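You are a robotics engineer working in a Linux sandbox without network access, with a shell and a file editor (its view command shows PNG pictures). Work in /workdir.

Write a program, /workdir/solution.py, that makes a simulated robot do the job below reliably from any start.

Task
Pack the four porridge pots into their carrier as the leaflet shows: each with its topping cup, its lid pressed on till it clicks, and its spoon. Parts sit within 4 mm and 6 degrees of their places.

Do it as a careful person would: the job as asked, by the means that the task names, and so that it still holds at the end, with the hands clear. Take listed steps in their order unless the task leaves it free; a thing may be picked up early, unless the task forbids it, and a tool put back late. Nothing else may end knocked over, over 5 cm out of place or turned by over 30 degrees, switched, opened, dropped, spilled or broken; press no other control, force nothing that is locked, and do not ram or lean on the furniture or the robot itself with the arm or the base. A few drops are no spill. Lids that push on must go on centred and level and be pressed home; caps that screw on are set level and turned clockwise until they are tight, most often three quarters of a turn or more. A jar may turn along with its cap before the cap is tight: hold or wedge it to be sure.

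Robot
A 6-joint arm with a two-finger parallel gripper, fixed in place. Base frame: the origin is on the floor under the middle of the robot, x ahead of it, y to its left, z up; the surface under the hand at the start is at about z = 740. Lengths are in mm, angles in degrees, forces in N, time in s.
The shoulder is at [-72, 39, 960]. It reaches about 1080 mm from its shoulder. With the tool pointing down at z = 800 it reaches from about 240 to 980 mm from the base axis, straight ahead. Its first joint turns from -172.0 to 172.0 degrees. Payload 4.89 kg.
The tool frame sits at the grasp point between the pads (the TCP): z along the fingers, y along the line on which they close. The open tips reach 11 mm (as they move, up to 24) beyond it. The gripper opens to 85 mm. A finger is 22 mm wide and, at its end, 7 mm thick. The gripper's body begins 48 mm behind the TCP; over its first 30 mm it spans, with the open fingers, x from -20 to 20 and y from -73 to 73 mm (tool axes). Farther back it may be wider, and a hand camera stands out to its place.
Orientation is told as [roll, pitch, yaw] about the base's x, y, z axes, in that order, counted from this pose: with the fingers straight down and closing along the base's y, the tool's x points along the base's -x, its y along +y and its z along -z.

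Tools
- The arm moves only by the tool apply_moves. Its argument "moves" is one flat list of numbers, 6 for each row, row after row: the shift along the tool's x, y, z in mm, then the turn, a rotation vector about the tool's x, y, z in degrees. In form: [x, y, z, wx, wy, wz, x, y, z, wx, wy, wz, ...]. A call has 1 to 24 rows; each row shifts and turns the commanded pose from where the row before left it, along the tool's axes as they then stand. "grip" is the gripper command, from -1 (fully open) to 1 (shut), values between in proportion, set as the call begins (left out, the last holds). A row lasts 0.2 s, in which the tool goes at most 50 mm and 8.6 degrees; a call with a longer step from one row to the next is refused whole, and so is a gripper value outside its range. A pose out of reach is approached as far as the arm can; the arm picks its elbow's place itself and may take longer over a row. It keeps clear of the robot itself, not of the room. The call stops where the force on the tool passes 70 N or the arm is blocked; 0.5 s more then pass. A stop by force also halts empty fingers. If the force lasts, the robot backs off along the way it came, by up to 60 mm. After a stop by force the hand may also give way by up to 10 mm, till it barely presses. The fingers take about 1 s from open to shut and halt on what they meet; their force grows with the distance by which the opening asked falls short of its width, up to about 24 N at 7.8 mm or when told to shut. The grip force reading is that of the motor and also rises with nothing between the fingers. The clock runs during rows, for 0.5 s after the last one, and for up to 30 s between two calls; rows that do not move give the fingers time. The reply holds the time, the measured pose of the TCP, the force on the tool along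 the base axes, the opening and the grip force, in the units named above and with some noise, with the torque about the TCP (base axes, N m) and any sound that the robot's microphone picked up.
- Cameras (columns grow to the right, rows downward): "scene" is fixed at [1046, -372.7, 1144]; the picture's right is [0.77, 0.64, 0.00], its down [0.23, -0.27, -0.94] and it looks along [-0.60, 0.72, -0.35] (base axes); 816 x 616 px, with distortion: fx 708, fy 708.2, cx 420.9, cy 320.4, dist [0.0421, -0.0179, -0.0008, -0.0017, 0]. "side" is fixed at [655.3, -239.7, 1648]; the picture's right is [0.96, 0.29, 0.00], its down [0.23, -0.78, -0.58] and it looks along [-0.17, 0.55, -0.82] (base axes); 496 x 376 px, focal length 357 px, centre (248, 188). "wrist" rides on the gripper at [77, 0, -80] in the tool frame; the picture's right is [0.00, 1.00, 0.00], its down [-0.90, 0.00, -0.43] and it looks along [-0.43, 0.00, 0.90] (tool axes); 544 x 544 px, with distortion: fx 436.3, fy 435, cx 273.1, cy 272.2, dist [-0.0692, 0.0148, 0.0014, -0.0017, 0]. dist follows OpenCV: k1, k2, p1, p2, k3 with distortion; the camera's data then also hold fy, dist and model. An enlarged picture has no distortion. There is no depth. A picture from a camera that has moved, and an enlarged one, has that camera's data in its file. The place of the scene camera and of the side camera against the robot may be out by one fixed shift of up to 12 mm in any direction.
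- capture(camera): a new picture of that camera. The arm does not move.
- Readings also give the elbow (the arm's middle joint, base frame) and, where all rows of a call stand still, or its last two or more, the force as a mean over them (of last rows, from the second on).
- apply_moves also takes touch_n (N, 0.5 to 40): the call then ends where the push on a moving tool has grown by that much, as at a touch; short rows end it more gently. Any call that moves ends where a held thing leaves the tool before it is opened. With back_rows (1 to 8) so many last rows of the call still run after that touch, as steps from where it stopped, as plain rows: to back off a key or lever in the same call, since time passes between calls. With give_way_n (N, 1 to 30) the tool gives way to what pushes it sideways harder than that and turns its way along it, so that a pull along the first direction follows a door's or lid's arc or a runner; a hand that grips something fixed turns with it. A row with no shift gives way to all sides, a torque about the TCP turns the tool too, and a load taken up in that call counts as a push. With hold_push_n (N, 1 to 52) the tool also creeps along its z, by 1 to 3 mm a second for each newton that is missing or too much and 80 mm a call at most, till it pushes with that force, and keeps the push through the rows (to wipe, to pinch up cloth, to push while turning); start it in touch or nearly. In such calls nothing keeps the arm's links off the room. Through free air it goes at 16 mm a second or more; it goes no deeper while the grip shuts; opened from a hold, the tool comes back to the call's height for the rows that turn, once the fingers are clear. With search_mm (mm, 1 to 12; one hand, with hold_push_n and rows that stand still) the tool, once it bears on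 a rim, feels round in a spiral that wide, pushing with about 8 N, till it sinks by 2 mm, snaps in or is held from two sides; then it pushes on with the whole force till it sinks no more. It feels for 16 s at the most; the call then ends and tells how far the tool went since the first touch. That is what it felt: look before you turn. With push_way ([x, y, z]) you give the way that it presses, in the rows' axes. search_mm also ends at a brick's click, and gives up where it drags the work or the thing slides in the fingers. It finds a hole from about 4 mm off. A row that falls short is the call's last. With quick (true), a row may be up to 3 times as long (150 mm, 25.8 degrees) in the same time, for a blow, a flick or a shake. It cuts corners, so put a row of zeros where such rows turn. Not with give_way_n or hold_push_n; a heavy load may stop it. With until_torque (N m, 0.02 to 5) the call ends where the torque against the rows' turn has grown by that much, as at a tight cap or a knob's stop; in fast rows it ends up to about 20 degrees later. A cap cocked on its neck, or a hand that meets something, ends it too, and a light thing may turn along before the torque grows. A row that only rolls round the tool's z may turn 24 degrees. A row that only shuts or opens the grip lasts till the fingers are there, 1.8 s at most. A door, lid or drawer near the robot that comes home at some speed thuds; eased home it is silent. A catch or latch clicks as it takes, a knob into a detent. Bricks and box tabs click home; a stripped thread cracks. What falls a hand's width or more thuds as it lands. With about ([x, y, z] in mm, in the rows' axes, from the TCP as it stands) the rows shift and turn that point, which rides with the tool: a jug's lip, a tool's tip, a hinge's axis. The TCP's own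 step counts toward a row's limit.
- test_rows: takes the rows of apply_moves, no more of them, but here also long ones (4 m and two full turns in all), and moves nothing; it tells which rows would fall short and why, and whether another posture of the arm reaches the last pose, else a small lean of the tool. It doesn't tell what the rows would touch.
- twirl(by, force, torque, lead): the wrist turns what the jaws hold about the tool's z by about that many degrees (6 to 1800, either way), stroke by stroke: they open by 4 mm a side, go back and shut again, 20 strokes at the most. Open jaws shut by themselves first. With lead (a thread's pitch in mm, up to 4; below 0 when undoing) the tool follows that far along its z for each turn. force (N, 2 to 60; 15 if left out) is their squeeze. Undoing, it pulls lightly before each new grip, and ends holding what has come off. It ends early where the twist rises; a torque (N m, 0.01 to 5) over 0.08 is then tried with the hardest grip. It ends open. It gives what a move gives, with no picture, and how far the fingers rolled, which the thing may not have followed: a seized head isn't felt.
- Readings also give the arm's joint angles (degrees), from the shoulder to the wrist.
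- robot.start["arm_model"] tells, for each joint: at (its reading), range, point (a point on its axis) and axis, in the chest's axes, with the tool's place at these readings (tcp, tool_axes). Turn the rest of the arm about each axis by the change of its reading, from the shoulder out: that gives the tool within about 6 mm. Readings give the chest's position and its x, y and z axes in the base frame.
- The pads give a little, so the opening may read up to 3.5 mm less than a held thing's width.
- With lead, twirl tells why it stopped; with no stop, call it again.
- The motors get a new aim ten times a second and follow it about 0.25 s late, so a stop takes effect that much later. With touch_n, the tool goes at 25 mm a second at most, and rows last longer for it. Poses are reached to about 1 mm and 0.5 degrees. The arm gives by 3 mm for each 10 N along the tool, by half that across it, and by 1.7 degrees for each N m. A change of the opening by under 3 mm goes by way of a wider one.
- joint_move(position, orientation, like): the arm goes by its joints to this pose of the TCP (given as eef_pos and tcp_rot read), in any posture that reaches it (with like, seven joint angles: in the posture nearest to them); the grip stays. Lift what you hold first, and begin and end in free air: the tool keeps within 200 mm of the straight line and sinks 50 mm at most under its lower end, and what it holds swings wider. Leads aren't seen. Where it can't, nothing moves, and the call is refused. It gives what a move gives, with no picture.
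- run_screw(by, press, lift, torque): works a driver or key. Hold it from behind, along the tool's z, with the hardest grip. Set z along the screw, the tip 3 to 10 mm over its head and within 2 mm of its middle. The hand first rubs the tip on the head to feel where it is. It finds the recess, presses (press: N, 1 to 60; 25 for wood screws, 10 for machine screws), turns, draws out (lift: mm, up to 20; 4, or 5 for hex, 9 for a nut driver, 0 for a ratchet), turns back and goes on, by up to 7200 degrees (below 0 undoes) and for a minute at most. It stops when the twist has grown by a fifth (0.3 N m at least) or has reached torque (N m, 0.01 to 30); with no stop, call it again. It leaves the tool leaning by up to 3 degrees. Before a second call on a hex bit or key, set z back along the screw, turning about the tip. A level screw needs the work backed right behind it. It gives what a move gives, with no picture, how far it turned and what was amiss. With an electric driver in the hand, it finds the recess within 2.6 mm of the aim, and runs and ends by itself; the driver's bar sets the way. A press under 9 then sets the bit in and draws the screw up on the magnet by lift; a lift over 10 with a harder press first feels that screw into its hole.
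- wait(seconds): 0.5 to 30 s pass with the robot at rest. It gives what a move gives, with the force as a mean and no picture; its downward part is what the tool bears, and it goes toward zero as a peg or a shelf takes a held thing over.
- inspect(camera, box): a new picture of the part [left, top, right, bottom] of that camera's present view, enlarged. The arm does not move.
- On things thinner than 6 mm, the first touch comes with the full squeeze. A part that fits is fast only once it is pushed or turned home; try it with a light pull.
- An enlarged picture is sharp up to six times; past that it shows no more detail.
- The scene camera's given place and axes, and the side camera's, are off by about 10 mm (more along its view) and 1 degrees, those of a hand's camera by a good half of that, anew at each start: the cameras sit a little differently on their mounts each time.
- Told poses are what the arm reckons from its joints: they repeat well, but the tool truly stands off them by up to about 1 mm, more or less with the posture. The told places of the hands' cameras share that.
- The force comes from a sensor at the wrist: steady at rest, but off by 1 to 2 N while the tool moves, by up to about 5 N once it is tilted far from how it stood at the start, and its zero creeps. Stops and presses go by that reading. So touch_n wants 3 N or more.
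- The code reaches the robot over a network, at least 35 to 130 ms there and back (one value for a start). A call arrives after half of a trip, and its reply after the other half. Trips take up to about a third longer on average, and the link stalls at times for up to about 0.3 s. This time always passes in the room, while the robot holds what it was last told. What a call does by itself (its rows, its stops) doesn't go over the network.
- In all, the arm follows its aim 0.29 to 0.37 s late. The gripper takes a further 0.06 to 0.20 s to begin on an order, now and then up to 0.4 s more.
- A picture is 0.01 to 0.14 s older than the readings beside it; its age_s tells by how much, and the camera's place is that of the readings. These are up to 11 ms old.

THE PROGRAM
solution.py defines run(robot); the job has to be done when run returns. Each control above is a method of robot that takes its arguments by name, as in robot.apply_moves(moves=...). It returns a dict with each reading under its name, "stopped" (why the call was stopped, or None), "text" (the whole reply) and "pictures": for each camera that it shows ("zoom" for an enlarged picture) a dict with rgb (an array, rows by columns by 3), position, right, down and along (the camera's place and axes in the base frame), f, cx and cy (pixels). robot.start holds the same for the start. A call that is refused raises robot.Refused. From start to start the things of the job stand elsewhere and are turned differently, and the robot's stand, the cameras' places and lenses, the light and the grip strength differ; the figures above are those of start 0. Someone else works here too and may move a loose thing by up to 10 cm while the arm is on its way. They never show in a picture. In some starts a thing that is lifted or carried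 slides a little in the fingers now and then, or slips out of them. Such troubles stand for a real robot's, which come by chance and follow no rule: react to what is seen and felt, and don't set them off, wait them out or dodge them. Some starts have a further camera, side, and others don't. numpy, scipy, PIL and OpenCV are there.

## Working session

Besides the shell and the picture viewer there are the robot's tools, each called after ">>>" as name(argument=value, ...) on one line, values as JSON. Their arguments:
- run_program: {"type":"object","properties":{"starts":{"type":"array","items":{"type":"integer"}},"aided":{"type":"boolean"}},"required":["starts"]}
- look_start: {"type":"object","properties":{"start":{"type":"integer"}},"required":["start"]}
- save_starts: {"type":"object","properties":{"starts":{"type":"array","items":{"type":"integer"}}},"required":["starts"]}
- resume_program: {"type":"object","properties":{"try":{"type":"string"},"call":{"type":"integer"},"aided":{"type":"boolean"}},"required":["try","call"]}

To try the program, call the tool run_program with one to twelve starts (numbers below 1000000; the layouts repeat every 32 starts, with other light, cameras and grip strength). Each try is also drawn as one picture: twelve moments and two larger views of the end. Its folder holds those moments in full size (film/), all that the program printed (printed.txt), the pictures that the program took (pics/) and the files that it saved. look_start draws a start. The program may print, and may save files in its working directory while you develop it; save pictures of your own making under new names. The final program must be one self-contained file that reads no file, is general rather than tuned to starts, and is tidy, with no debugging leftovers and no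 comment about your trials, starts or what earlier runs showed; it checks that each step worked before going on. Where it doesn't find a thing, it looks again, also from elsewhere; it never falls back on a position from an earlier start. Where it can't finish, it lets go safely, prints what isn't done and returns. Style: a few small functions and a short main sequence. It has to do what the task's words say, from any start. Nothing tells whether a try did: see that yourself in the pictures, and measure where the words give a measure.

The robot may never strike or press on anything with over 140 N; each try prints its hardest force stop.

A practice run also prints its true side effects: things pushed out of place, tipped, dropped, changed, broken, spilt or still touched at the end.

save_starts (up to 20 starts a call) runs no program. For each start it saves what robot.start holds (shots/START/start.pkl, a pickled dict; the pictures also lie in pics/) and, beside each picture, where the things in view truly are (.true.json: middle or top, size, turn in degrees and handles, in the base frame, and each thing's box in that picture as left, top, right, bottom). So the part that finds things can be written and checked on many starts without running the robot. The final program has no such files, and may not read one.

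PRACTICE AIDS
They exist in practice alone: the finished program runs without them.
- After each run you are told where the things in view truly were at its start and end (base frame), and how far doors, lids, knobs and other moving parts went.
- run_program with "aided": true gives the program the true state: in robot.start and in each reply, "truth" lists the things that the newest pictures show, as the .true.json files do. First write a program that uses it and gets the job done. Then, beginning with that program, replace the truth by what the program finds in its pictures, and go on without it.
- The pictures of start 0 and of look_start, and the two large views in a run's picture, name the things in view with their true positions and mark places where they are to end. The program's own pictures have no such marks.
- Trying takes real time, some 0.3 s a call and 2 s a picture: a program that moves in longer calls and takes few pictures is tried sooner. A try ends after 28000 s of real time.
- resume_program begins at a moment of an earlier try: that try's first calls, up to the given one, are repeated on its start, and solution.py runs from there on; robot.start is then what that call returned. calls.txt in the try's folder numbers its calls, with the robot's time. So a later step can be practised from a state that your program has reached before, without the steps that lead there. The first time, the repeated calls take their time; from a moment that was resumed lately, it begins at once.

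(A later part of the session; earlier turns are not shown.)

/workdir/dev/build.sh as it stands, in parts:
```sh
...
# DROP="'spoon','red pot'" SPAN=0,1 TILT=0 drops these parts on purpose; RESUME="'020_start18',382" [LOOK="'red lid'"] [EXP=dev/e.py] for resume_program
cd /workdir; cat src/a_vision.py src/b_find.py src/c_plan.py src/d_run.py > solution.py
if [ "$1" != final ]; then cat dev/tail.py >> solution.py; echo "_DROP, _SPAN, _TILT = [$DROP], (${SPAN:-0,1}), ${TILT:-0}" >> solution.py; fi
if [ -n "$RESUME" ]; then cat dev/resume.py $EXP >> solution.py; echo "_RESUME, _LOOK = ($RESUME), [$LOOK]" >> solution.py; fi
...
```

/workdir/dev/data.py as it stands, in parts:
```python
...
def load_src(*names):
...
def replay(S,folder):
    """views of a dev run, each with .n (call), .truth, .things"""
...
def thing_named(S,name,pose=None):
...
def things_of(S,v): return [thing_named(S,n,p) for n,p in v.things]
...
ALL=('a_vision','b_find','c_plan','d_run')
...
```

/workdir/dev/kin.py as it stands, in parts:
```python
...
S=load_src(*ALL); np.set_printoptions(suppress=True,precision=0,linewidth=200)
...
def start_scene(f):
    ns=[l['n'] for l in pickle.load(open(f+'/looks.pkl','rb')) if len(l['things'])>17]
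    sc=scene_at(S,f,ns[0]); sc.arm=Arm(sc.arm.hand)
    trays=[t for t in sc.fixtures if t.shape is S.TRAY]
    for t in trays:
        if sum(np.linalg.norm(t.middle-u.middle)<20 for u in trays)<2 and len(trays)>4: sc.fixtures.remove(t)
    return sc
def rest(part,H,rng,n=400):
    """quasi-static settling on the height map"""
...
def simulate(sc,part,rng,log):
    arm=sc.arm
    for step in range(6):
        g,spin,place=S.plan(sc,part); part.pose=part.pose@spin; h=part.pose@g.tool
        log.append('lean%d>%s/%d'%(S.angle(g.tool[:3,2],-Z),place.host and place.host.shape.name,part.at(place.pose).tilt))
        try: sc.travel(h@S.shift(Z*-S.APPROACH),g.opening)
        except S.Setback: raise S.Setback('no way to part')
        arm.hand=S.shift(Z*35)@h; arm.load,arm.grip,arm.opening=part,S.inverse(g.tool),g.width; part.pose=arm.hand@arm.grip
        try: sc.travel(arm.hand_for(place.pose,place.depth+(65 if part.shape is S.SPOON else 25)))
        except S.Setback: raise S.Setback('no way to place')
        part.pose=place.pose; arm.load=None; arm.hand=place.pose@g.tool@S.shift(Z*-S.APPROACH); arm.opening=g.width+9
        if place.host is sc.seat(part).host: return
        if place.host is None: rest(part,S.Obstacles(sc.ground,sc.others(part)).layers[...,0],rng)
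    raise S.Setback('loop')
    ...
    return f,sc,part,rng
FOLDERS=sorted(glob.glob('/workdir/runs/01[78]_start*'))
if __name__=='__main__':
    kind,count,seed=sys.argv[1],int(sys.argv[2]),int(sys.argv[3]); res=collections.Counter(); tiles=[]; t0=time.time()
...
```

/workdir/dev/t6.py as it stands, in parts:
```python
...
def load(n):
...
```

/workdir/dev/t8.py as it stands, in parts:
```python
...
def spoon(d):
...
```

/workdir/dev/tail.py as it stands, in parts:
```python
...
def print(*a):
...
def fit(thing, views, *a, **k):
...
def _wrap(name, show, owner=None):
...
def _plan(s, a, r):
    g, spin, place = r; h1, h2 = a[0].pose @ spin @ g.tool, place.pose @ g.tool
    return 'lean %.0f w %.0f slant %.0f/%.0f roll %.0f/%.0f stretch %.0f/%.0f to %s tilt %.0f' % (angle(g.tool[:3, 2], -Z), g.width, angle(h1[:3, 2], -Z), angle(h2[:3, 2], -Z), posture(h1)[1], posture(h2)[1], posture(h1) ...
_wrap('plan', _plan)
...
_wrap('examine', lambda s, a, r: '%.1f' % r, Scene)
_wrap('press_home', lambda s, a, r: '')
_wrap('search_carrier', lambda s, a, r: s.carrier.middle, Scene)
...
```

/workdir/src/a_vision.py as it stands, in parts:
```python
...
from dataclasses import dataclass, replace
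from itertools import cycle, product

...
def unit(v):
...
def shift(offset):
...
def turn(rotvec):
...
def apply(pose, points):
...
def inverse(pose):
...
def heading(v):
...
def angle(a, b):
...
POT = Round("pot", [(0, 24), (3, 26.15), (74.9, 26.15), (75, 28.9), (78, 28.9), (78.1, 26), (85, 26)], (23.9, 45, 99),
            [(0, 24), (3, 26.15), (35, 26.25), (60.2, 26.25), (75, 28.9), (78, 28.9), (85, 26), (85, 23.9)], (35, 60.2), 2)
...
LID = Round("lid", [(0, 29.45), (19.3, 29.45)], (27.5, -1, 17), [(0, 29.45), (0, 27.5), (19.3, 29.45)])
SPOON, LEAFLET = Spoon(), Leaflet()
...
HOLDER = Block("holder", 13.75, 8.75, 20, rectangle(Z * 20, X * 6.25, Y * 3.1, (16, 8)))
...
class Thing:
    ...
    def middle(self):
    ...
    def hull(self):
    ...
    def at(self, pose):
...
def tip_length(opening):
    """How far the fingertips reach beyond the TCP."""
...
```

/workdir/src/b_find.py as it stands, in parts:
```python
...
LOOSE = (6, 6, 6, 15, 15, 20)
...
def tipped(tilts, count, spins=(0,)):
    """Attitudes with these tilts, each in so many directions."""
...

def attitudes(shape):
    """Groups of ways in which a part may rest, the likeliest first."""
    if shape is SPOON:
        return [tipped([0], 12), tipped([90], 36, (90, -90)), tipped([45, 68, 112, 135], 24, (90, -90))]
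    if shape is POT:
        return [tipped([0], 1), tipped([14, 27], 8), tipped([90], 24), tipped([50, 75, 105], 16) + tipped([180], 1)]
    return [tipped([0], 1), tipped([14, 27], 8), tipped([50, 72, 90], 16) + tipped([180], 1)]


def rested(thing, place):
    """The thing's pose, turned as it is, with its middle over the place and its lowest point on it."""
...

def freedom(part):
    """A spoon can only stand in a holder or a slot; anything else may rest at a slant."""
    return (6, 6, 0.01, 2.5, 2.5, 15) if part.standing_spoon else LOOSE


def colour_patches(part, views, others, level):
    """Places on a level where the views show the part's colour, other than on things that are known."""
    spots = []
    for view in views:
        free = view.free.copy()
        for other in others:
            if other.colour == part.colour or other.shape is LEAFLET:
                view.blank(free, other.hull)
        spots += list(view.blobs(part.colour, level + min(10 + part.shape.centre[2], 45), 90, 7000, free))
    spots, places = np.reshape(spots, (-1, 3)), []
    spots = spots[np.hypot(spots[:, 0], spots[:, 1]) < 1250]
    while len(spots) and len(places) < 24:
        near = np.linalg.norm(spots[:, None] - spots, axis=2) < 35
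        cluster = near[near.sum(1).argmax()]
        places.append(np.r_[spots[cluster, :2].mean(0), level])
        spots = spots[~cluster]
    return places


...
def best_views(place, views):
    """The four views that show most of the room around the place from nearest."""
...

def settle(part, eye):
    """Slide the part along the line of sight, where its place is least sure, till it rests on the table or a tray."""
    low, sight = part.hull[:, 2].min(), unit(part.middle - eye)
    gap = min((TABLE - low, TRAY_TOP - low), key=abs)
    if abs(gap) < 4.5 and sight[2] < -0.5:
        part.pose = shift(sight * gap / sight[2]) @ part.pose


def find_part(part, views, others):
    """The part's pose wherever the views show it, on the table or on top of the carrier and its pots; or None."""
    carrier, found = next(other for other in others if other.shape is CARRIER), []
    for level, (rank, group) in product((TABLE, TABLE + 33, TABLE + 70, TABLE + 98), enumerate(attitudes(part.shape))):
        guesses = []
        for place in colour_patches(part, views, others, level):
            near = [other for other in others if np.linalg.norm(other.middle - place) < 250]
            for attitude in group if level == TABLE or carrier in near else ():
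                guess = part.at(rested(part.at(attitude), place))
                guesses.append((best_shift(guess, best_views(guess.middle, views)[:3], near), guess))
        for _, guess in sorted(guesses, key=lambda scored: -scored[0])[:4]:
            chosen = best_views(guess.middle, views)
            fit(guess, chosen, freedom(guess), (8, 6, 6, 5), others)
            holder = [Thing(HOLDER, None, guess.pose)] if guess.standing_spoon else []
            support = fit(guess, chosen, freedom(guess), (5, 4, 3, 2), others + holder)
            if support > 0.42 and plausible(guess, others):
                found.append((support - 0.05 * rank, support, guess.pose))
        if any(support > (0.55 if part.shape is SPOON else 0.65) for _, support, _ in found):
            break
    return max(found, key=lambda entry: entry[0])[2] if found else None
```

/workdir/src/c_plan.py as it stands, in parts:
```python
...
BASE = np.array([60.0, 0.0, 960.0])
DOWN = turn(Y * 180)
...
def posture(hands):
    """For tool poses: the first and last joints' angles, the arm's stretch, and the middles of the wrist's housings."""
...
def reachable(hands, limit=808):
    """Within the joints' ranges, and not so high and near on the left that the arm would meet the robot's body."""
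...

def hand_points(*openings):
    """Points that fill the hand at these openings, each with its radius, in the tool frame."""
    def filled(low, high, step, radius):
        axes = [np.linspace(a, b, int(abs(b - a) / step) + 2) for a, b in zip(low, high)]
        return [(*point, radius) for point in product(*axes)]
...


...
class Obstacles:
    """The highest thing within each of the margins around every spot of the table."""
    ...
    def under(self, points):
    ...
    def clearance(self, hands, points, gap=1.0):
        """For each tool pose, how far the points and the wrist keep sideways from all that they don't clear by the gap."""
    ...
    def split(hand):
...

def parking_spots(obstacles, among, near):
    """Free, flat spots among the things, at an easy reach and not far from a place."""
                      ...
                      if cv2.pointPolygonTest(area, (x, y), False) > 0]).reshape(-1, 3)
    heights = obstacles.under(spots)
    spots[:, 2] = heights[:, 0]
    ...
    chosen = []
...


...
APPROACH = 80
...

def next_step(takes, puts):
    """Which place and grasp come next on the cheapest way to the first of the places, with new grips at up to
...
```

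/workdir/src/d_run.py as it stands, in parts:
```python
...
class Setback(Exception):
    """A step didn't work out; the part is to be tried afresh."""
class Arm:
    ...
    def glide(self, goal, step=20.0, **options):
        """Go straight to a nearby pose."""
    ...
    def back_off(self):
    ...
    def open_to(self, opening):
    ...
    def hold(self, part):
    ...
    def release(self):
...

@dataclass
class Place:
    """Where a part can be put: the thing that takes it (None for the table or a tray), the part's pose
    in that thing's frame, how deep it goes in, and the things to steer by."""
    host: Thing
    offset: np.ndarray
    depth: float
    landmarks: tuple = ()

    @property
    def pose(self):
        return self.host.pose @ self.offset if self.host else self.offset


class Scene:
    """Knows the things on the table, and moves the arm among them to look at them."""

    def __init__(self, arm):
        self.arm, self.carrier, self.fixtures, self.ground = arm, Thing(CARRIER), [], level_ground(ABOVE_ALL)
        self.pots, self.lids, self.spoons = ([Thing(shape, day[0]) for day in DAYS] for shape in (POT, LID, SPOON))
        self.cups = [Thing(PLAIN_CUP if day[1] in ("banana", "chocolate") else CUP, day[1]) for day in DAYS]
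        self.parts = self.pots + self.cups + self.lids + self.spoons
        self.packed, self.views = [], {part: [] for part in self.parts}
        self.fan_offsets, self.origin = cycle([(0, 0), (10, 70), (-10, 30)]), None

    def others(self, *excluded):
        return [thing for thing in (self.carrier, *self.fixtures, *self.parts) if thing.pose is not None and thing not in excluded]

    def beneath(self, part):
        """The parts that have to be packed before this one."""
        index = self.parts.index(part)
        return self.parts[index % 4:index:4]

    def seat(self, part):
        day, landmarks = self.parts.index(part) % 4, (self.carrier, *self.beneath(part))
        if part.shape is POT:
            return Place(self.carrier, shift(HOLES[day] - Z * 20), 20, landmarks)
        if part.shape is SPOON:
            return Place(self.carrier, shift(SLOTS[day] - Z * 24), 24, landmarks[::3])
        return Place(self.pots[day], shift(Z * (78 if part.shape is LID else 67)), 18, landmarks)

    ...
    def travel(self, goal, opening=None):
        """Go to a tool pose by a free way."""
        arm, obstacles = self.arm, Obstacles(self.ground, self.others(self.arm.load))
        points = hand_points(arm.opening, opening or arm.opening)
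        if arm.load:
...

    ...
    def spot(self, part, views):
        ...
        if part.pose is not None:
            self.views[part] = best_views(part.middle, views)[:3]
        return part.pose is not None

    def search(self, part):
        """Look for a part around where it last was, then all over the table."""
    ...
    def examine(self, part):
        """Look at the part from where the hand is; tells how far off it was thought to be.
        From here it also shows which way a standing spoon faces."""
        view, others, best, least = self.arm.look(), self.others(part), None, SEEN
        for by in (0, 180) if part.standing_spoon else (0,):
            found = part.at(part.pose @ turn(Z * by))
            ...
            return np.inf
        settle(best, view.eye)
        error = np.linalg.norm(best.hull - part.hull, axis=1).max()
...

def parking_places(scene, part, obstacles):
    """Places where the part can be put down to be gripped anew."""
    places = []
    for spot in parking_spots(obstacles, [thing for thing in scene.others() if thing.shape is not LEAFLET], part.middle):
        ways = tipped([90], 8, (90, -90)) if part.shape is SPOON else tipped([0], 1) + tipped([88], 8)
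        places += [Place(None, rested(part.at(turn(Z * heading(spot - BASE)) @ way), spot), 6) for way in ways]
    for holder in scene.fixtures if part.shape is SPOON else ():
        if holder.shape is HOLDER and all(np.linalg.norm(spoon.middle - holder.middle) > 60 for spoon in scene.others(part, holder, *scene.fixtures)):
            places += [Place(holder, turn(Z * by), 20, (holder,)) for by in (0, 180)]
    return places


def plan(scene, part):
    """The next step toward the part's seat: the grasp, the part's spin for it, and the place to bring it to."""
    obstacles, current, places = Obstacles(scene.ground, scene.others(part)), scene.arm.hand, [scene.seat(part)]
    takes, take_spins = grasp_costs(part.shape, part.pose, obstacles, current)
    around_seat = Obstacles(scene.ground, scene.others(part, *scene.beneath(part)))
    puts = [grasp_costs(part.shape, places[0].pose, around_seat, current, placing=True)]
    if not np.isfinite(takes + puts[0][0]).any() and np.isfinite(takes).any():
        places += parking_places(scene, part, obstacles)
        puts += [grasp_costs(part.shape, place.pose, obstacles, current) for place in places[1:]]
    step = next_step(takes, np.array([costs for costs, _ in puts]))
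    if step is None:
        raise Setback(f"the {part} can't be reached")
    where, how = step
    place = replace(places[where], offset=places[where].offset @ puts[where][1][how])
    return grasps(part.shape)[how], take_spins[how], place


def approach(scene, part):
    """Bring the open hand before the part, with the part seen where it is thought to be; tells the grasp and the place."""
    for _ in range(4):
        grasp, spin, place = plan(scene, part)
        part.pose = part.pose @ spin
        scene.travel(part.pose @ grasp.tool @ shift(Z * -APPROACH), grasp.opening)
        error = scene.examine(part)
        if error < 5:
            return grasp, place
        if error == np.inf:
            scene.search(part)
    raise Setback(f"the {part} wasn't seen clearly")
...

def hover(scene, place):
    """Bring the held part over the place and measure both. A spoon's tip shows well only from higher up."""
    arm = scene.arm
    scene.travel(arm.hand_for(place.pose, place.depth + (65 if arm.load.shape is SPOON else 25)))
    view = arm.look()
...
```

```bash
cd /workdir && python3 - <<'EOF'
p='src/c_plan.py'; s=open(p).read()
s=s.replace('''def hand_points(*openings):''','''@cache
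def hand_points(*openings):''')
old=s[s.index('def parking_spots('):s.index('    heights = obstacles.under(spots)')]
new='''def among(things, points):
    """Which of the points lie in the area between the things, and so surely on the table."""
    area = cv2.convexHull(np.array([thing.middle[:2] for thing in things if thing.shape is not LEAFLET], np.float32))
    return np.array([cv2.pointPolygonTest(area, tuple(point[:2]), True) > -20 for point in points])


def parking_spots(obstacles, things, near):
    """Free, flat spots among the things, at an easy reach and not far from a place."""
    spots = np.array([(x, y, 0) for x, y in product(np.arange(-1000.0, 1000, 20), repeat=2)])
    spots = spots[among(things, spots)]
'''
s=s.replace(old,new)
old=s[s.index('@dataclass\nclass Grasp:'):s.index('def next_step(')]
new='''@dataclass
class Grasp:
    """A way to hold a part: the tool's pose in the part's frame, the width held, the opening around the part,
    a cost for being less sure than others, whether the part can be packed with it, and the way that
    the fingertips feel on for the surface under a flat part."""
    tool: np.ndarray
    width: float
    opening: float
    cost: float
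    final: bool = False
    feel: np.ndarray = None


def touching(point, attitude, way):
    """The tool's pose in which the nearly shut fingertips, coming along a way, first meet the point."""
    leading = np.sign((way @ attitude[:3, :3]).round(2)) * (11, 7, 0)
    return shift(point) @ attitude @ shift(-leading - Z * tip_length(10))


@cache
def grasps(shape):
    def family(point, beyond, width, opening, leans, cost=0, spins=(0,)):
        """The fingers close on the point and reach so far beyond it, leaning from the part's axis."""
        return [Grasp(shift(point) @ turn(Z * spin) @ turn(Y * lean * side) @ DOWN @ shift(Z * (beyond - tip_length(width))),
                      width, opening, cost + min(lean, 45) / 2, lean < 40)
                for lean in leans for side in {1, -1 if lean % 180 else 1} for spin in spins]
    slight, steep = (0, 12, 24, 35), (45, 60, 90, 120, 135, 180)
    if shape is POT:
        return family(Z * 76.5, 15, 57.3, 72, slight) + family(Z * 44, 14, 52, 72, steep[:5], 10) + family(Z * 44, 3, 52, 62, steep[1:4], 40)
    if shape is LID:
        return family(Z * 12, 7, 58.3, 72, slight[:3]) + family(Z * 13, 3, 58.3, 72, slight, 15) + family(Z * 8, 0, 58.3, 72, steep, 20)
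    if shape is not SPOON:
        return family(Z * 23, 3, 52, 68, slight) + family(Z * 23, 0, 52, 68, steep[:3], 20) + family(Z * 19, -5, 52, 68, steep[3:], 20)
    found = family((0, 0.9, 91), 10, 6.5, 28, slight[:3], spins=(0, 180))
    for z, lean, side, spin in product((60, 38, 14), (45, 60, 90, 120, 135), (1, -1), (90, 270)):
        attitude = turn(Z * spin) @ turn(Y * lean * side) @ DOWN
        way = Y * np.sign(attitude[1, 2])
        found.append(Grasp(touching(Z * z, attitude, way), 10, 20, 20 + abs(z - 55) / 2, feel=way * 6))
    return found


def hand_costs(stations, points, obstacles, current):
    """The costs of tool poses that are each gone through by way of some stations, the first of which is the pose itself."""
    slant = np.degrees(np.arccos(np.clip(-stations[0][:, 2, 2], -1, 1)))
    usable = (slant < 66) & np.all([reachable(hands) for hands in (*stations, shift(Z * 90) @ stations[0])], 0)
    costs = np.full(len(slant), np.inf)
    if usable.any():
        room = np.min([obstacles.clearance(hands[usable], points) for hands in stations], 0)
        _, roll, stretch, _ = posture(stations[0][usable])
        costs[usable] = (np.where(room < 0, np.inf, 80 / (1 + np.maximum(room, 0) / 2)) + slant[usable] / 5
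                         + abs(roll - posture(current)[1]) / 60 + np.maximum(abs(roll) - 140, 0) / 3
                         + np.maximum(stretch - 780, 0) / 2 + np.maximum(330 - stretch, 0) / 5)
    return costs


def grasp_costs(shape, poses, obstacles, current, packing=False):
    """For each of the shape's poses and each grasp: the least cost, and the spin of the shape that has it."""
    spins = np.array([turn(Z * spin) for spin in (range(0, 360, 10) if isinstance(shape, Round) else [0])])
    costs = np.full((len(poses), len(grasps(shape)), len(spins)), np.inf)
    for k, grasp in enumerate(grasps(shape)):
        if grasp.final or not packing:
            hands = (np.array(poses)[:, None] @ spins @ grasp.tool).reshape(-1, 4, 4)
            stations = [hands, hands @ shift(Z * -35), hands @ shift(Z * -APPROACH), shift(Z * 45) @ hands]
            points = hand_points(grasp.width, grasp.width + 8 if packing else grasp.opening)
            costs[:, k] = hand_costs(stations, points, obstacles, current).reshape(len(poses), -1) + grasp.cost / 2
    return costs.min(-1), spins[costs.argmin(-1)]


'''
s=s.replace(old,new)
s+='''

def best_drag(spoon, things, obstacles, current):
    """How to drag a hemmed-in spoon to where it can be gripped: the tool's pose on it and the way; or None."""
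    spine, points = apply(spoon.pose, np.outer(np.arange(6, 105, 7), Z)), hand_points(0)
    hands = np.array([touching(point + Z * 2, turn(Z * yaw) @ spoon_heading @ turn(Y * slant) @ turn(Z * spin) @ DOWN, -Z)
                      for spoon_heading in [turn(Z * heading(spoon.pose[:3, 2]))] for point in spine[[0, 3, 6, 9, 12]]
                      for yaw, slant, spin in product(range(0, 360, 45), (0, 20, 35), range(0, 360, 90))])
    costs = hand_costs([hands, hands @ shift(Z * -APPROACH)], points, obstacles, current)
    hands, shares = hands[np.argsort(costs)[:60]], np.linspace(0, 1, 9)
    ways = np.array([turn(Z * yaw)[:3, :3] @ unit(spoon.pose[:3, 2] * (1, 1, 0)) * far for yaw in range(0, 360, 15) for far in (30, 60, 100)])
    swept = spine + (ways[:, None] * shares[:, None])[:, :, None]
    ways = ways[(obstacles.under(swept)[..., 0] < swept[..., 2] + 3).all((1, 2)) & among(things, spoon.middle + ways)]
    ends = grasp_costs(SPOON, [shift(way) @ spoon.pose for way in ways], obstacles, current)[0].min(1) if len(ways) else []
    for way in ways[np.argsort(np.minimum(ends, 200) + np.linalg.norm(ways, axis=1) * np.where(np.isinf(ends), -0.1, 0.1))]:
        costs = hand_costs([*(shift(way * share) @ hands for share in shares), hands @ shift(Z * -APPROACH)], points, obstacles, current)
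        if costs.min() < np.inf:
            return hands[costs.argmin()], way
    return None
'''
open(p,'w').write(s)

p='src/a_vision.py'; s=open(p).read()
s=s.replace('from itertools import','from functools import cache\nfrom itertools import'); open(p,'w').write(s)

p='src/b_find.py'; s=open(p).read()
s=s.replace('''def settle(part, eye):
    """Slide the part along the line of sight, where its place is least sure, till it rests on the table or a tray."""
    low, sight = part.hull[:, 2].min(), unit(part.middle - eye)
''','''def settle(part, view):
    """Slide the part along the line of sight, where its place is least sure, till it rests on the table or a tray."""
    low, sight = part.hull[:, 2].min(), unit(part.middle - view.eye)
'''); open(p,'w').write(s)

p='src/d_run.py'; s=open(p).read()
s=s.replace('settle(best, view.eye)','settle(best, view)')
s=s.replace('''            self.views[part] = best_views(part.middle, views)[:3]
''','''            self.views[part] = best_views(part.middle, views)[:3]
            settle(part, self.views[part][0])
''')
s=s.replace('''        From here it also shows which way a standing spoon faces."""''','''        From so near it also shows which way a spoon faces."""''')
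s=s.replace('for by in (0, 180) if part.standing_spoon else (0,):','for by in (0, 180) if part.shape is SPOON else (0,):')
s=s.replace('''        self.fan_offsets, self.origin = cycle([(0, 0), (10, 70), (-10, 30)]), None
''','''        self.fan_offsets, self.origin = cycle([(0, 0), (10, 70), (-10, 30)]), None
        self.doubts = {part: np.zeros(len(grasps(part.shape))) for part in self.parts}
''')
old=s[s.index('def parking_places('):s.index('def hover(')]
new='''def parking_places(scene, part, obstacles):
    """Places where the part can be put down to be gripped anew."""
    places = []
    for spot in parking_spots(obstacles, scene.others(), part.middle):
        ways = tipped([90], 8, (90, -90)) if part.shape is SPOON else tipped([0], 1) + tipped([88], 8)
        places += [Place(None, rested(part.at(turn(Z * heading(spot - BASE)) @ way), spot), 6) for way in ways]
    for holder in scene.fixtures if part.shape is SPOON else ():
        if holder.shape is HOLDER and all(np.linalg.norm(spoon.middle - holder.middle) > 60 for spoon in scene.others(part, holder, *scene.fixtures)):
            places += [Place(holder, turn(Z * by), 20, (holder,)) for by in (0, 180)]
    return places


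def plan(scene, part):
    """The next step toward the part's seat: the grasp, the part's spin for it and the place to bring it to; or None."""
    obstacles, current, places = Obstacles(scene.ground, scene.others(part)), scene.arm.hand, [scene.seat(part)]
    (takes,), (take_spins,) = grasp_costs(part.shape, [part.pose], obstacles, current)
    around_seat = Obstacles(scene.ground, scene.others(part, *scene.beneath(part)))
    puts, spins = grasp_costs(part.shape, [places[0].pose], around_seat, current, packing=True)
    if np.isinf(takes + puts).all() and np.isfinite(takes).any():
        places += parking_places(scene, part, obstacles)
        parked = grasp_costs(part.shape, [place.pose for place in places], obstacles, current)
        puts, spins = np.vstack([puts, parked[0][1:]]), np.vstack([spins, parked[1][1:]])
    step = next_step(takes + scene.doubts[part], puts)
    if step is None:
        return None
    where, how = step
    scene.doubts[part][how] += 15
    return grasps(part.shape)[how], take_spins[how], replace(places[where], offset=places[where].offset @ spins[where, how])


def drag_clear(scene, part):
    """Drag a spoon that leaves no room for the fingers, by pressing on it with their shut tips."""
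    arm, obstacles = scene.arm, Obstacles(scene.ground, scene.others(part))
    drag = best_drag(part, scene.others(), obstacles, arm.hand) if part.shape is SPOON and not part.standing_spoon else None
    if drag is None:
        raise Setback(f"the {part} can't be reached")
    hand, way = drag
    scene.travel(hand @ shift(Z * -APPROACH), 1)
    if arm.glide(shift(Z * 6) @ hand, 5, touch_n=5):
        arm.glide(shift(Z * -4) @ hand, 1, touch_n=3)
        arm.glide(shift(way) @ arm.hand, 4, hold_push_n=4, push_way=(-arm.hand[2, :3]).tolist())
    arm.back_off()


def approach(scene, part):
    """Bring the open hand before the part, with the part seen where it is thought to be; tells the grasp and the place."""
    for _ in range(5):
        step, error = plan(scene, part), np.inf
        if step is None:
            drag_clear(scene, part)
        else:
            grasp, spin, place = step
            part.pose = part.pose @ spin
            scene.travel(part.pose @ grasp.tool @ shift(Z * -APPROACH), grasp.opening)
            error = scene.examine(part)
            if error < 5:
                return grasp, place
        if error == np.inf:
            scene.search(part)
    raise Setback(f"the {part} wasn't got at")


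def take(scene, part, grasp):
    """Close the fingers on the part and lift it."""
    arm = scene.arm
    if not arm.glide(part.pose @ grasp.tool, 5, touch_n=5) or scene.examine(part) > 4:
        arm.back_off()
        raise Setback(f"the {part} wasn't between the fingers")
    if np.linalg.norm((part.pose @ grasp.tool - arm.hand)[:3, 3]) > 1:
        arm.glide(part.pose @ grasp.tool, 2, touch_n=5)
    if grasp.feel is not None:
        arm.glide(part.pose @ shift(grasp.feel) @ grasp.tool, 1, touch_n=3)
    arm.open_to(0)
    if abs(arm.opening - grasp.width) > 3:
        arm.release()
        raise Setback(f"the grip on the {part} failed")
    off_centre = (inverse(arm.hand) @ part.pose @ grasp.tool)[1, 3]
    part.pose, scene.views[part] = shift(-off_centre * arm.hand[:3, 1]) @ part.pose, []
    scene.origin, arm.heard = Place(None, part.pose, 20), ""
    arm.hold(part)
    arm.glide(shift(Z * 35) @ arm.hand, 10)


'''
s=s.replace(old,new)
s=s.replace("points = hand_points(arm.opening, opening or arm.opening)","points = hand_points(round(arm.opening), opening or round(arm.opening))")
open(p,'w').write(s)

p='dev/tail.py'; s=open(p).read()
s=s.replace("    g, spin, place = r; h1","    if r is None: return 'NO STEP'\n    g, spin, place = r; h1")
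s=s.replace("return 'lean %.0f w %.0f slant","return 'z %.0f lean %.0f w %.0f slant").replace("% (angle(g.tool[:3, 2], -Z), g.width","% (apply(g.tool, Z * 24)[2], angle(g.tool[:3, 2], -Z), g.width")
s=s.replace("_wrap('press_home'","_wrap('best_drag', lambda s, a, r: r and 'slant %.0f at %s way %s' % (angle(r[0][:3, 2], -Z), apply(inverse(s.pose) @ r[0], Z * 24), r[1]))\n_wrap('press_home'")
open(p,'w').write(s)

p='dev/kin.py'; s=open(p).read()
s=s.replace("""        g,spin,place=S.plan(sc,part); part""","""        step=S.plan(sc,part)
        if step is None:
            ob=S.Obstacles(sc.ground,sc.others(part)); d=S.best_drag(part,sc.others(),ob,arm.hand) if part.shape is S.SPOON else None
            if d is None: raise S.Setback("can't be reached")
            sc.travel(d[0]@S.shift(Z*-80),1); log.append('drag%d'%np.linalg.norm(d[1])); part.pose=S.shift(d[1])@part.pose; rest(part,ob.layers[...,0],rng); continue
        g,spin,place=step; part""")
s=s.replace("""        except S.Setback: raise S.Setback('no way to part')""","""        except S.Setback: log.append('noway'); continue""")
s=s.replace("glob.glob('/workdir/runs/01[78]_start*')","glob.glob('/workdir/runs/01[789]_start*')+glob.glob('/workdir/runs/020_start*')").replace("for step in range(6)","for step in range(8)")
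open(p,'w').write(s)
EOF
cd dev; (python3 kin.py spoon 40 0 > /tmp/k1 2>&1 & python3 kin.py pot 30 0 > /tmp/k2 2>&1; wait); cat /tmp/k1 /tmp/k2
```

```text
spoon {'ok2': 29, 'ok3': 9, 'ok4': 2} 50s
pot {'ok1': 15, 'ok2': 15} 41s
```

```bash
cd /workdir; RESUME="'020_start18',382" sh dev/build.sh
```

```text
1456 solution.py
```

>>> resume_program(try="020_start18", call=382, aided=true)

```text
start 18: the program ran to its end; ended at 1753 s after 353 calls; force stops 0; side effects: none; picture: runs/022_start18/film.png
truly, at the start (base frame, mm): pot carrier middle [463.0, 573.0, 756.0], turned -45.0 degrees; porridge pot middle [265.0, 487.0, 782.0], turned 65.0 degrees; hazelnut cup middle [297.0, 751.0, 764.0], turned 132.0 degrees; porridge spoon middle [180.0, 641.0, 804.0], turned -39.0 degrees; porridge pot middle [149.0, 843.0, 792.0], turned 32.0 degrees; chocolate cup middle [745.0, 298.0, 764.0], turned -11.0 degrees; porridge spoon middle [102.0, 703.0, 804.0], turned -39.0 degrees; porridge pot middle [255.0, 933.0, 792.0], turned -25.0 degrees; raspberry cup middle [300.0, 594.0, 754.0], turned 122.0 degrees; porridge spoon middle [531.0, 288.0, 804.0], turned -45.0 degrees; porridge pot middle [338.0, 841.0, 792.0], turned -9.0 degrees; banana cup middle [513.0, 226.0, 754.0], turned -64.0 degrees; porridge spoon middle [602.0, 217.0, 804.0], turned -45.0 degrees; pot lid middle [636.0, 566.0, 750.0], turned 28.0 degrees; pot lid middle [460.0, 370.0, 750.0], turned 155.0 degrees; pot lid middle [566.0, 340.0, 760.0], turned 145.0 degrees
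truly, at the end (base frame, mm): pot carrier middle [463.0, 573.0, 756.0], turned -45.0 degrees; porridge pot middle [390.0, 667.0, 796.0], turned 70.0 degrees; porridge spoon middle [352.0, 627.0, 803.0], turned -43.0 degrees; porridge pot middle [446.0, 612.0, 796.0], turned 37.0 degrees; porridge spoon middle [410.0, 576.0, 803.0], turned -46.0 degrees; porridge pot middle [501.0, 557.0, 796.0], turned -40.0 degrees; porridge spoon middle [464.0, 519.0, 803.0], turned -45.0 degrees; porridge pot middle [556.0, 501.0, 796.0], turned -43.0 degrees; porridge spoon middle [440.0, 366.0, 742.0], turned -52.0 degrees; pot lid middle [390.0, 667.0, 841.0], turned -27.0 degrees; pot lid middle [446.0, 612.0, 841.0], turned -70.0 degrees; pot lid middle [501.0, 557.0, 841.0], turned 150.0 degrees; pot lid middle [556.0, 501.0, 841.0], turned 15.0 degrees; spoon board middle [658.0, 338.0, 755.0], turned -44.0 degrees; pot board middle [222.0, 772.0, 755.0], turned -39.0 degrees
```

```bash
cd /workdir && grep -E "SETBACK|END|CRASH|Error|INJECT|plan |spot |check_seat|best_drag|lower" runs/022_start18/log.txt | cut -c1-140 | head -60
```

```text
388| spot yellow spoon [257.3 574.2 745.3] tilt 92 ERR [-0.7 -2.8  2.3] tilt 92/90 cpu 5.4
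394| spot green spoon [585.8 344.  756. ] tilt 86 ERR [-1.2 -2.   4. ] tilt 86/89 cpu 10.6
400| spot blue spoon [574.8 439.4 744. ] tilt 90 ERR [-0.2 -1.6  0. ] tilt 90/89 cpu 2.1
400| plan yellow spoon z 51 lean 60 w 10 slant 32/60 roll -3/-9 stretch 369/723 to holder tilt 0 cpu 0.7
405| SETBACK the yellow spoon wasn't between the fingers
411| spot yellow spoon [256.2 575.5 745.1] tilt 91 ERR [-1.8 -1.5  2.1] tilt 91/90 cpu 3.9
413| plan yellow spoon z 53 lean 45 w 10 slant 46/45 roll -2/-20 stretch 342/686 to holder tilt 0 cpu 0.5
427| lower True off [ 0.1 -1.   1. ] cpu 0.0
435| spot yellow spoon [601.5 214.1 804.5] tilt 0 ERR [-1.5 -1.9  0.5] tilt 0/0 cpu 0.5
435| plan yellow spoon z 81 lean 0 w 6 slant 0/0 roll -126/-88 stretch 487/574 to carrier tilt 0 cpu 0.2
447| lower True off [-0.5  1.3  0.2] cpu 0.1
450| check_seat yellow spoon True off [0.3 1.  0.1] tilt 0.7 cpu 0.1
450| plan green spoon z 51 lean 60 w 10 slant 26/60 roll -9/13 stretch 642/395 to holder tilt 0 cpu 0.7
459| SETBACK the place for the green spoon isn't where it was
465| lower True off [-0.8 -1.1  0.5] cpu 0.0
473| spot green spoon [585.9 343.4 756.1] tilt 86 ERR [-1.1 -1.6  4.1] tilt 86/89 cpu 11.1
475| plan green spoon z 53 lean 45 w 10 slant 41/45 roll -7/25 stretch 714/464 to holder tilt 0 cpu 0.8
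488| lower False off [-0.4 -0.4 19.1] cpu 0.0
494| lower False off [ 0.2  0.3 19.3] cpu 0.0
500| lower True off [ 1.1  0.  -0.4] cpu 0.0
508| spot green spoon [ 99.7 701.5 804.5] tilt 0 ERR [-0.3 -1.5  0.5] tilt 0/0 cpu 0.4
508| plan green spoon z 81 lean 0 w 6 slant 0/0 roll -65/-95 stretch 605/560 to carrier tilt 0 cpu 0.1
520| lower True off [ 0.3 -0.4  0.4] cpu 0.1
523| check_seat green spoon True off [-0.3 -0.   0. ] tilt 0.7 cpu 0.1
523| plan blue spoon NO STEP cpu 0.2
523| best_drag slant 35 at [ 7.1 -7.9 12.2] way [-41.3 -43.5   0. ] cpu 0.1
535| spot blue spoon [574.4 439.6 743.5] tilt 89 ERR [-0.6 -1.4  0.5] tilt 89/89 cpu 1.6
535| plan blue spoon NO STEP cpu 0.2
535| best_drag None cpu 0.2
535| SETBACK the blue spoon can't be reached
541| spot blue spoon [574.2 439.2 743.8] tilt 89 ERR [-0.8 -1.8  0.8] tilt 89/89 cpu 2.2
543| plan blue spoon NO STEP cpu 0.2
543| best_drag slant 35 at [ 7.1 -7.8 12.4] way [-25.5 -15.9   0. ] cpu 0.2
554| spot blue spoon [574.7 439.  743.7] tilt 89 ERR [-0.3 -1.   0.7] tilt 89/89 cpu 2.2
554| plan blue spoon NO STEP cpu 0.2
554| best_drag None cpu 0.2
554| SETBACK the blue spoon can't be reached
560| spot blue spoon [575.5 438.1 743.5] tilt 89 ERR [ 0.5 -1.9  0.5] tilt 89/89 cpu 2.2
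562| plan blue spoon NO STEP cpu 0.3
562| best_drag slant 35 at [-8.1 -9.3  6.2] way [-41.2 -43.6   0. ] cpu 0.2
573| spot blue spoon [575.4 438.2 743.4] tilt 89 ERR [ 0.4 -1.8  0.4] tilt 89/89 cpu 2.8
573| plan blue spoon NO STEP cpu 0.2
573| best_drag slant 35 at [-8.3 -9.1  6.2] way [-41.3 -43.5   0. ] cpu 0.2
584| spot blue spoon [535.2 396.3 743.7] tilt 88 ERR [ 0.2 -1.7  1.7] tilt 88/89 cpu 2.7
584| plan blue spoon NO STEP cpu 0.2
584| best_drag slant 20 at [-10.2  -6.1  48.2] way [-95.6 -29.4   0. ] cpu 0.2
596| spot blue spoon [442.  366.5 743.7] tilt 89 ERR [-1.  -1.5  1.7] tilt 89/89 cpu 3.4
596| plan blue spoon z 51 lean 60 w 10 slant 29/60 roll -9/13 stretch 553/395 to holder tilt 0 cpu 0.9
605| SETBACK the place for the blue spoon isn't where it was
611| lower True off [-0.1  1.5  0.6] cpu 0.0
619| spot blue spoon [441.6 367.  743.6] tilt 89 ERR [-0.4 -2.   1.6] tilt 89/89 cpu 5.4
621| plan blue spoon z 51 lean 60 w 10 slant 29/60 roll -8/20 stretch 553/465 to holder tilt 0 cpu 1.0
630| SETBACK the place for the blue spoon isn't where it was
636| lower True off [0.5 0.1 0.2] cpu 0.0
638| plan blue spoon z 51 lean 60 w 10 slant 29/60 roll -10/20 stretch 552/465 to holder tilt 0 cpu 1.1
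648| SETBACK the place for the blue spoon isn't where it was
654| lower True off [ 1.4  1.9 -0.7] cpu 0.0
662| spot blue spoon [441.  364.9 743.7] tilt 88 ERR [-1.  -1.1  1.7] tilt 88/89 cpu 5.5
664| plan blue spoon z 51 lean 60 w 10 slant 29/60 roll -9/20 stretch 551/465 to holder tilt 0 cpu 0.8
674| SETBACK the place for the blue spoon isn't where it was
```

```bash
cd /workdir && L=runs/022_start18/log.txt; sed -n '/^400| plan/,/^405| Set/p;/^523| best/,/^535| spot/p;/^543| best/,/^554| spot/p;/^562| best/,/^573| spot/p' $L | cut -c1-135; grep -E "fit None holder" $L | cut -c1-80;  python3 dev/mont.py view/a.png 3 520 runs/022_start18/o{459,485,605}.jpg
```

```text
400| plan yellow spoon z 51 lean 60 w 10 slant 32/60 roll -3/-9 stretch 369/723 to holder tilt 0 cpu 0.7
402|    fit yellow spoon 4 0.86 by [ 0.4  1.7 -4.6] 0.6 ERR [-0.3 -1.1 -2.3] tilt 91/90
402|    fit yellow spoon 1 0.88 by [-0.1  0.  -0.2] 0.1 ERR [-0.4 -1.1 -2.5] tilt 91/90
402|    fit yellow spoon 4 0.84 by [ 0.5  1.9 -3.1] 2.5 ERR [-0.2 -0.9 -0.8] tilt 89/90
402|    fit yellow spoon 1 0.85 by [-0.1 -0.  -0.1] 0.1 ERR [-0.3 -1.  -0.8] tilt 89/90
402| examine yellow spoon 3.7 cpu 0.2
403|    mv {'touch_n': 5} [252.4, 563.7, 771.7] F [-0.1, 0.1, -1.5] w 20.4
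404|    fit yellow spoon 5 0.86 by [ 2.4  4.8 -4.6] 0.1 ERR [-0.2 -1.1 -2.6] tilt 91/90
404|    fit yellow spoon 1 0.85 by [ 0.1  0.  -0.1] 0.1 ERR [-0.1 -1.1 -2.7] tilt 91/90
404|    fit yellow spoon 5 0.83 by [ 2.5  4.8 -2.8] 1.8 ERR [-0.1 -1.  -0.9] tilt 89/90
404|    fit yellow spoon 1 0.83 by [ 0.  -0.2  0.1] 0.1 ERR [-0.1 -1.3 -0.8] tilt 89/90
404| examine yellow spoon 7.1 cpu 0.3
405| SETBACK the yellow spoon wasn't between the fingers
405| Setback: the yellow spoon wasn't between the fingers.
523| best_drag slant 35 at [ 7.1 -7.9 12.2] way [-41.3 -43.5   0. ] cpu 0.1
526|    mv {'touch_n': 5} [536.7, 403.5, 778.1] F [0.2, 1.3, -0.3] w 0.0
527|    mv {'touch_n': 3} [536.5, 404.3, 771.8] F [-0.1, 2.1, 0.0] w 0.0
528|    mv {'hold_push_n': 4} [494.8, 361.7, 765.5] F [1.1, 4.0, 2.1] w 0.0
535| spot blue spoon [574.4 439.6 743.5] tilt 89 ERR [-0.6 -1.4  0.5] tilt 89/89 cpu 1.6
543| best_drag slant 35 at [ 7.1 -7.8 12.4] way [-25.5 -15.9   0. ] cpu 0.2
545|    mv {'touch_n': 5} [535.9, 403.7, 776.5] F [0.1, 1.3, 0.6] w 0.0
546|    mv {'touch_n': 3} [537.0, 403.9, 771.0] F [0.2, 1.6, 0.5] w 0.0
547|    mv {'hold_push_n': 4} [511.1, 388.5, 765.7] F [2.1, 2.5, 4.2] w 0.0
554| spot blue spoon [574.7 439.  743.7] tilt 89 ERR [-0.3 -1.   0.7] tilt 89/89 cpu 2.2
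562| best_drag slant 35 at [-8.1 -9.3  6.2] way [-41.2 -43.6   0. ] cpu 0.2
564|    mv {'touch_n': 5} [546.0, 399.5, 777.0] F [-1.1, 0.2, -0.8] w 0.0
565|    mv {'touch_n': 3} [546.3, 399.7, 770.8] F [-1.4, -0.5, -0.9] w 0.0
566|    mv {'hold_push_n': 4} [507.0, 356.1, 765.5] F [1.1, 2.3, 5.3] w 0.0
573| spot blue spoon [575.4 438.2 743.4] tilt 89 ERR [ 0.4 -1.8  0.4] tilt 89/89 cpu 2.8
423|    fit None holder 1 0.54 by [ 0.2  0.3 -0. ] 0.1 
459|    fit None holder 1 0.00 by [0. 0. 0.] 0.0 
484|    fit None holder 1 0.65 by [-0.5 -0.8 -0. ] 0.2 
490|    fit None holder 1 0.65 by [ 0.3  0.  -0. ] 0.0 
496|    fit None holder 1 0.66 by [-0.3 -0.2 -0. ] 0.1 
605|    fit None holder 1 0.00 by [0. 0. 0.] 0.0 
630|    fit None holder 1 0.00 by [0. 0. 0.] 0.0 
648|    fit None holder 1 0.00 by [0. 0. 0.] 0.0 
674|    fit None holder 1 0.00 by [-0.  -0.5 -0. ] 0.0 
700|    fit None holder 1 0.00 by [0. 0. 0.] 0.0 
725|    fit None holder 1 0.00 by [0. 0. 0.] 0.0 [ WARN:0@0.015] global loadsave.cpp:275 findDecoder imread_('runs/022_start18/o485.jpg'): can't open/read file: check file path/integrity
Traceback (most recent call last):
  File "/workdir/dev/mont.py", line 15, in <module>
    cv2.imwrite(out,mont(ims,cols,w))
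                    ~~~~^^^^^^^^^^^^
  File "/workdir/dev/mont.py", line 3, in mont
    if w: ims=[cv2.resize(i,(w,int(i.shape[0]*w/i.shape[1])),interpolation=cv2.INTER_AREA if w<i.shape[1] else cv2.INTER_CUBIC) for i in ims]
                                   ^^^^^^^
AttributeError: 'NoneType' object has no attribute 'shape'
```

View /workdir/view/a.png

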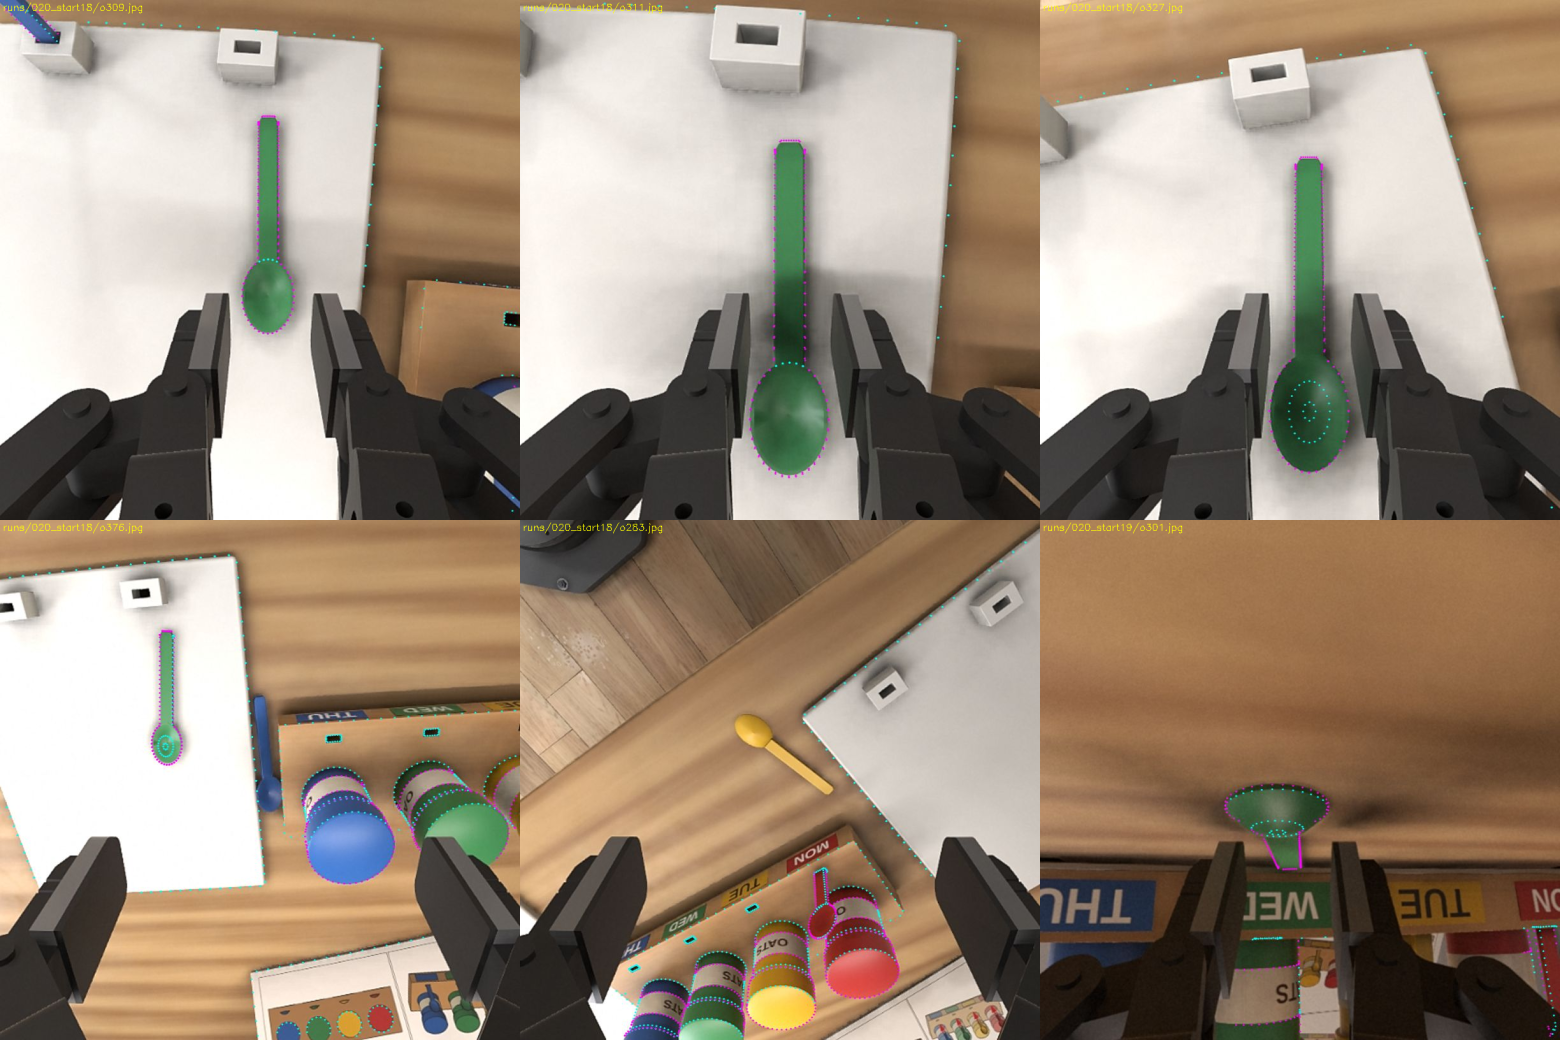

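```bash
cd /workdir && python3 - <<'EOF'
p='src/b_find.py'; s=open(p).read()
s=s.replace('''        return [tipped([0], 12), tipped([90], 36, (90, -90)), tipped([45, 68, 112, 135], 24, (90, -90))]''',
'''        return [tipped([0], 12), flat_spoon(36), tipped([45, 68, 84, 96, 112, 135], 24, (90, -90))]''')
s=s.replace('''def attitudes(shape):''','''def flat_spoon(count):
    """A lying spoon's attitudes, hollow down and hollow up."""
    return tipped([90], count, (90,)) + tipped([88.7], count, (-90,))


def attitudes(shape):''')
old=s[s.index('def freedom(part):'):s.index('def colour_patches(')]
new='''def freedom(part):
    """A spoon that stands in a holder or lies flat keeps its height; anything else may rest at a slant."""
    if part.standing_spoon:
        return 6, 6, 0.01, 2.5, 2.5, 15
    return (6, 0.01, 6, 0.01, 15, 0.01) if part.shape is SPOON and abs(part.pose[2, 1]) > np.cos(np.radians(1.5)) else LOOSE


'''
s=s.replace(old,new)
s=s.replace('''                found.append((support - 0.05 * rank, support, guess.pose))
        if any(support > (0.55 if part.shape is SPOON else 0.65) for _, support, _ in found):
            break
    return max(found, key=lambda entry: entry[0])[2] if found else None''','''                found.append((support - 0.05 * rank, support > (0.55 if guess.standing_spoon else 0.68), guess.pose))
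        if any(sure for _, sure, _ in found):
            break
    return max(found, key=lambda entry: entry[0])[2] if found else None''')
open(p,'w').write(s)
p='src/d_run.py'; s=open(p).read()
s=s.replace('''        From so near it also shows which way a spoon faces."""''','''        From so near it also shows which way a standing spoon faces."""''')
s=s.replace('for by in (0, 180) if part.shape is SPOON else (0,):','for by in (0, 180) if part.standing_spoon else (0,):')
s=s.replace('''    in that thing's frame, how deep it goes in, and the things to steer by."""''','''    in that thing's frame, how deep it goes in, the things to steer by, and from how high both show well."""''')
s=s.replace('''    landmarks: tuple = ()
''','''    landmarks: tuple = ()
    headroom: float = 25
''')
s=s.replace("24, landmarks[::3])","24, landmarks[::3], 65)")
s=s.replace('''measure both. A spoon's tip shows well only from higher up."""''','''measure both."""''')
s=s.replace("place.depth + (65 if arm.load.shape is SPOON else 25)","place.depth + place.headroom")
s=s.replace("ways = tipped([90], 8, (90, -90)) if","ways = flat_spoon(8) if")
open(p,'w').write(s)
p='dev/kin.py'; s=open(p).read()
s=s.replace("place.depth+(65 if part.shape is S.SPOON else 25)","place.depth+place.headroom"); open(p,'w').write(s)
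EOF
cat > dev/t22.py <<'EOF'
"""replay the searches of a run: t22.py folder..."""
from data import *
import re,time
S=load_src(*ALL); np.set_printoptions(suppress=True,precision=1,linewidth=200)
def searches(folder):
    ns,get=replay(S,folder); looks=pickle.load(open(folder+'/looks.pkl','rb'))
    for m in re.finditer(r'(\d+)\| spot (\w+ \w+)',open(folder+'/log.txt').read()):
        n=int(m[1])
        if n<ns[0]+45 and ns[0]<10: continue
        V=[get(k) for k in ns if n-6<k<=n]
        if V: yield n,m[2],V
if __name__=='__main__':
  for folder in sys.argv[1:]:
    last=None
    for n,name,V in searches(folder):
        T=[t for t in things_of(S,V[-1]) if str(t)!=name]; p=thing_named(S,name); t0=time.time()
        c=[u for u in V[-1].truth if u['name'].split()[-1]==p.shape.name]
        key=(name,str(c))
        if key==last: continue
        last=key; p.pose=S.find_part(p,V,T)
        if p.pose is None: print(n,name,'NONE'); continue
        q=S.fit(p.at(p.pose),V,S.freedom(p),(2,),T)
        u=min(c,key=lambda u:np.linalg.norm(p.middle-u['centre']))
        print(n,name,'%.2f'%q,p.middle-u['centre'],'tilt %.1f/%d'%(p.tilt,u['tilt']),'%.0fs'%(time.time()-t0))
EOF
cd dev; (python3 t22.py ../runs/020_start18 > /tmp/k1 2>&1 & python3 t22.py ../runs/020_start19 > /tmp/k2 2>&1; wait); head -14 /tmp/k1; cat /tmp/k2
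```

```text
250 red spoon 0.71 [-0.3 -2.6  1.5] tilt 4.6/4 1s
269 yellow spoon 0.82 [-0.1 -0.9 -0.8] tilt 90.0/90 6s
305 green spoon 0.84 [-0.6 -1.9  0.8] tilt 87.7/89 17s
321 green spoon 0.86 [-0.5 -1.7  1.6] tilt 88.4/89 14s
364 blue spoon 0.69 [-0.3 -0.9 -0.7] tilt 88.7/89 2s
388 yellow spoon 0.82 [-0.2 -1.1 -0.8] tilt 90.0/90 5s
419 green spoon 0.86 [-0.5 -1.6  1.4] tilt 88.6/89 14s
467 blue spoon 0.77 [-0.3 -1.1 -0.7] tilt 88.7/89 2s
228 red spoon 0.73 [-1.2  0.3  0.9] tilt 10.2/10 1s
261 yellow spoon 0.71 [-0.8  0.2  1.5] tilt 6.1/6 1s
295 green spoon 0.82 [ 0.2  0.6 -0.8] tilt 90.0/90 5s
310 green spoon 0.80 [ 0.4  1.  -0.8] tilt 90.0/90 5s
337 blue spoon 0.75 [-0.5 -0.6  0.5] tilt 0.2/0 1s
359 green spoon 0.81 [ 0.4  0.9 -0.8] tilt 90.0/90 4s
```

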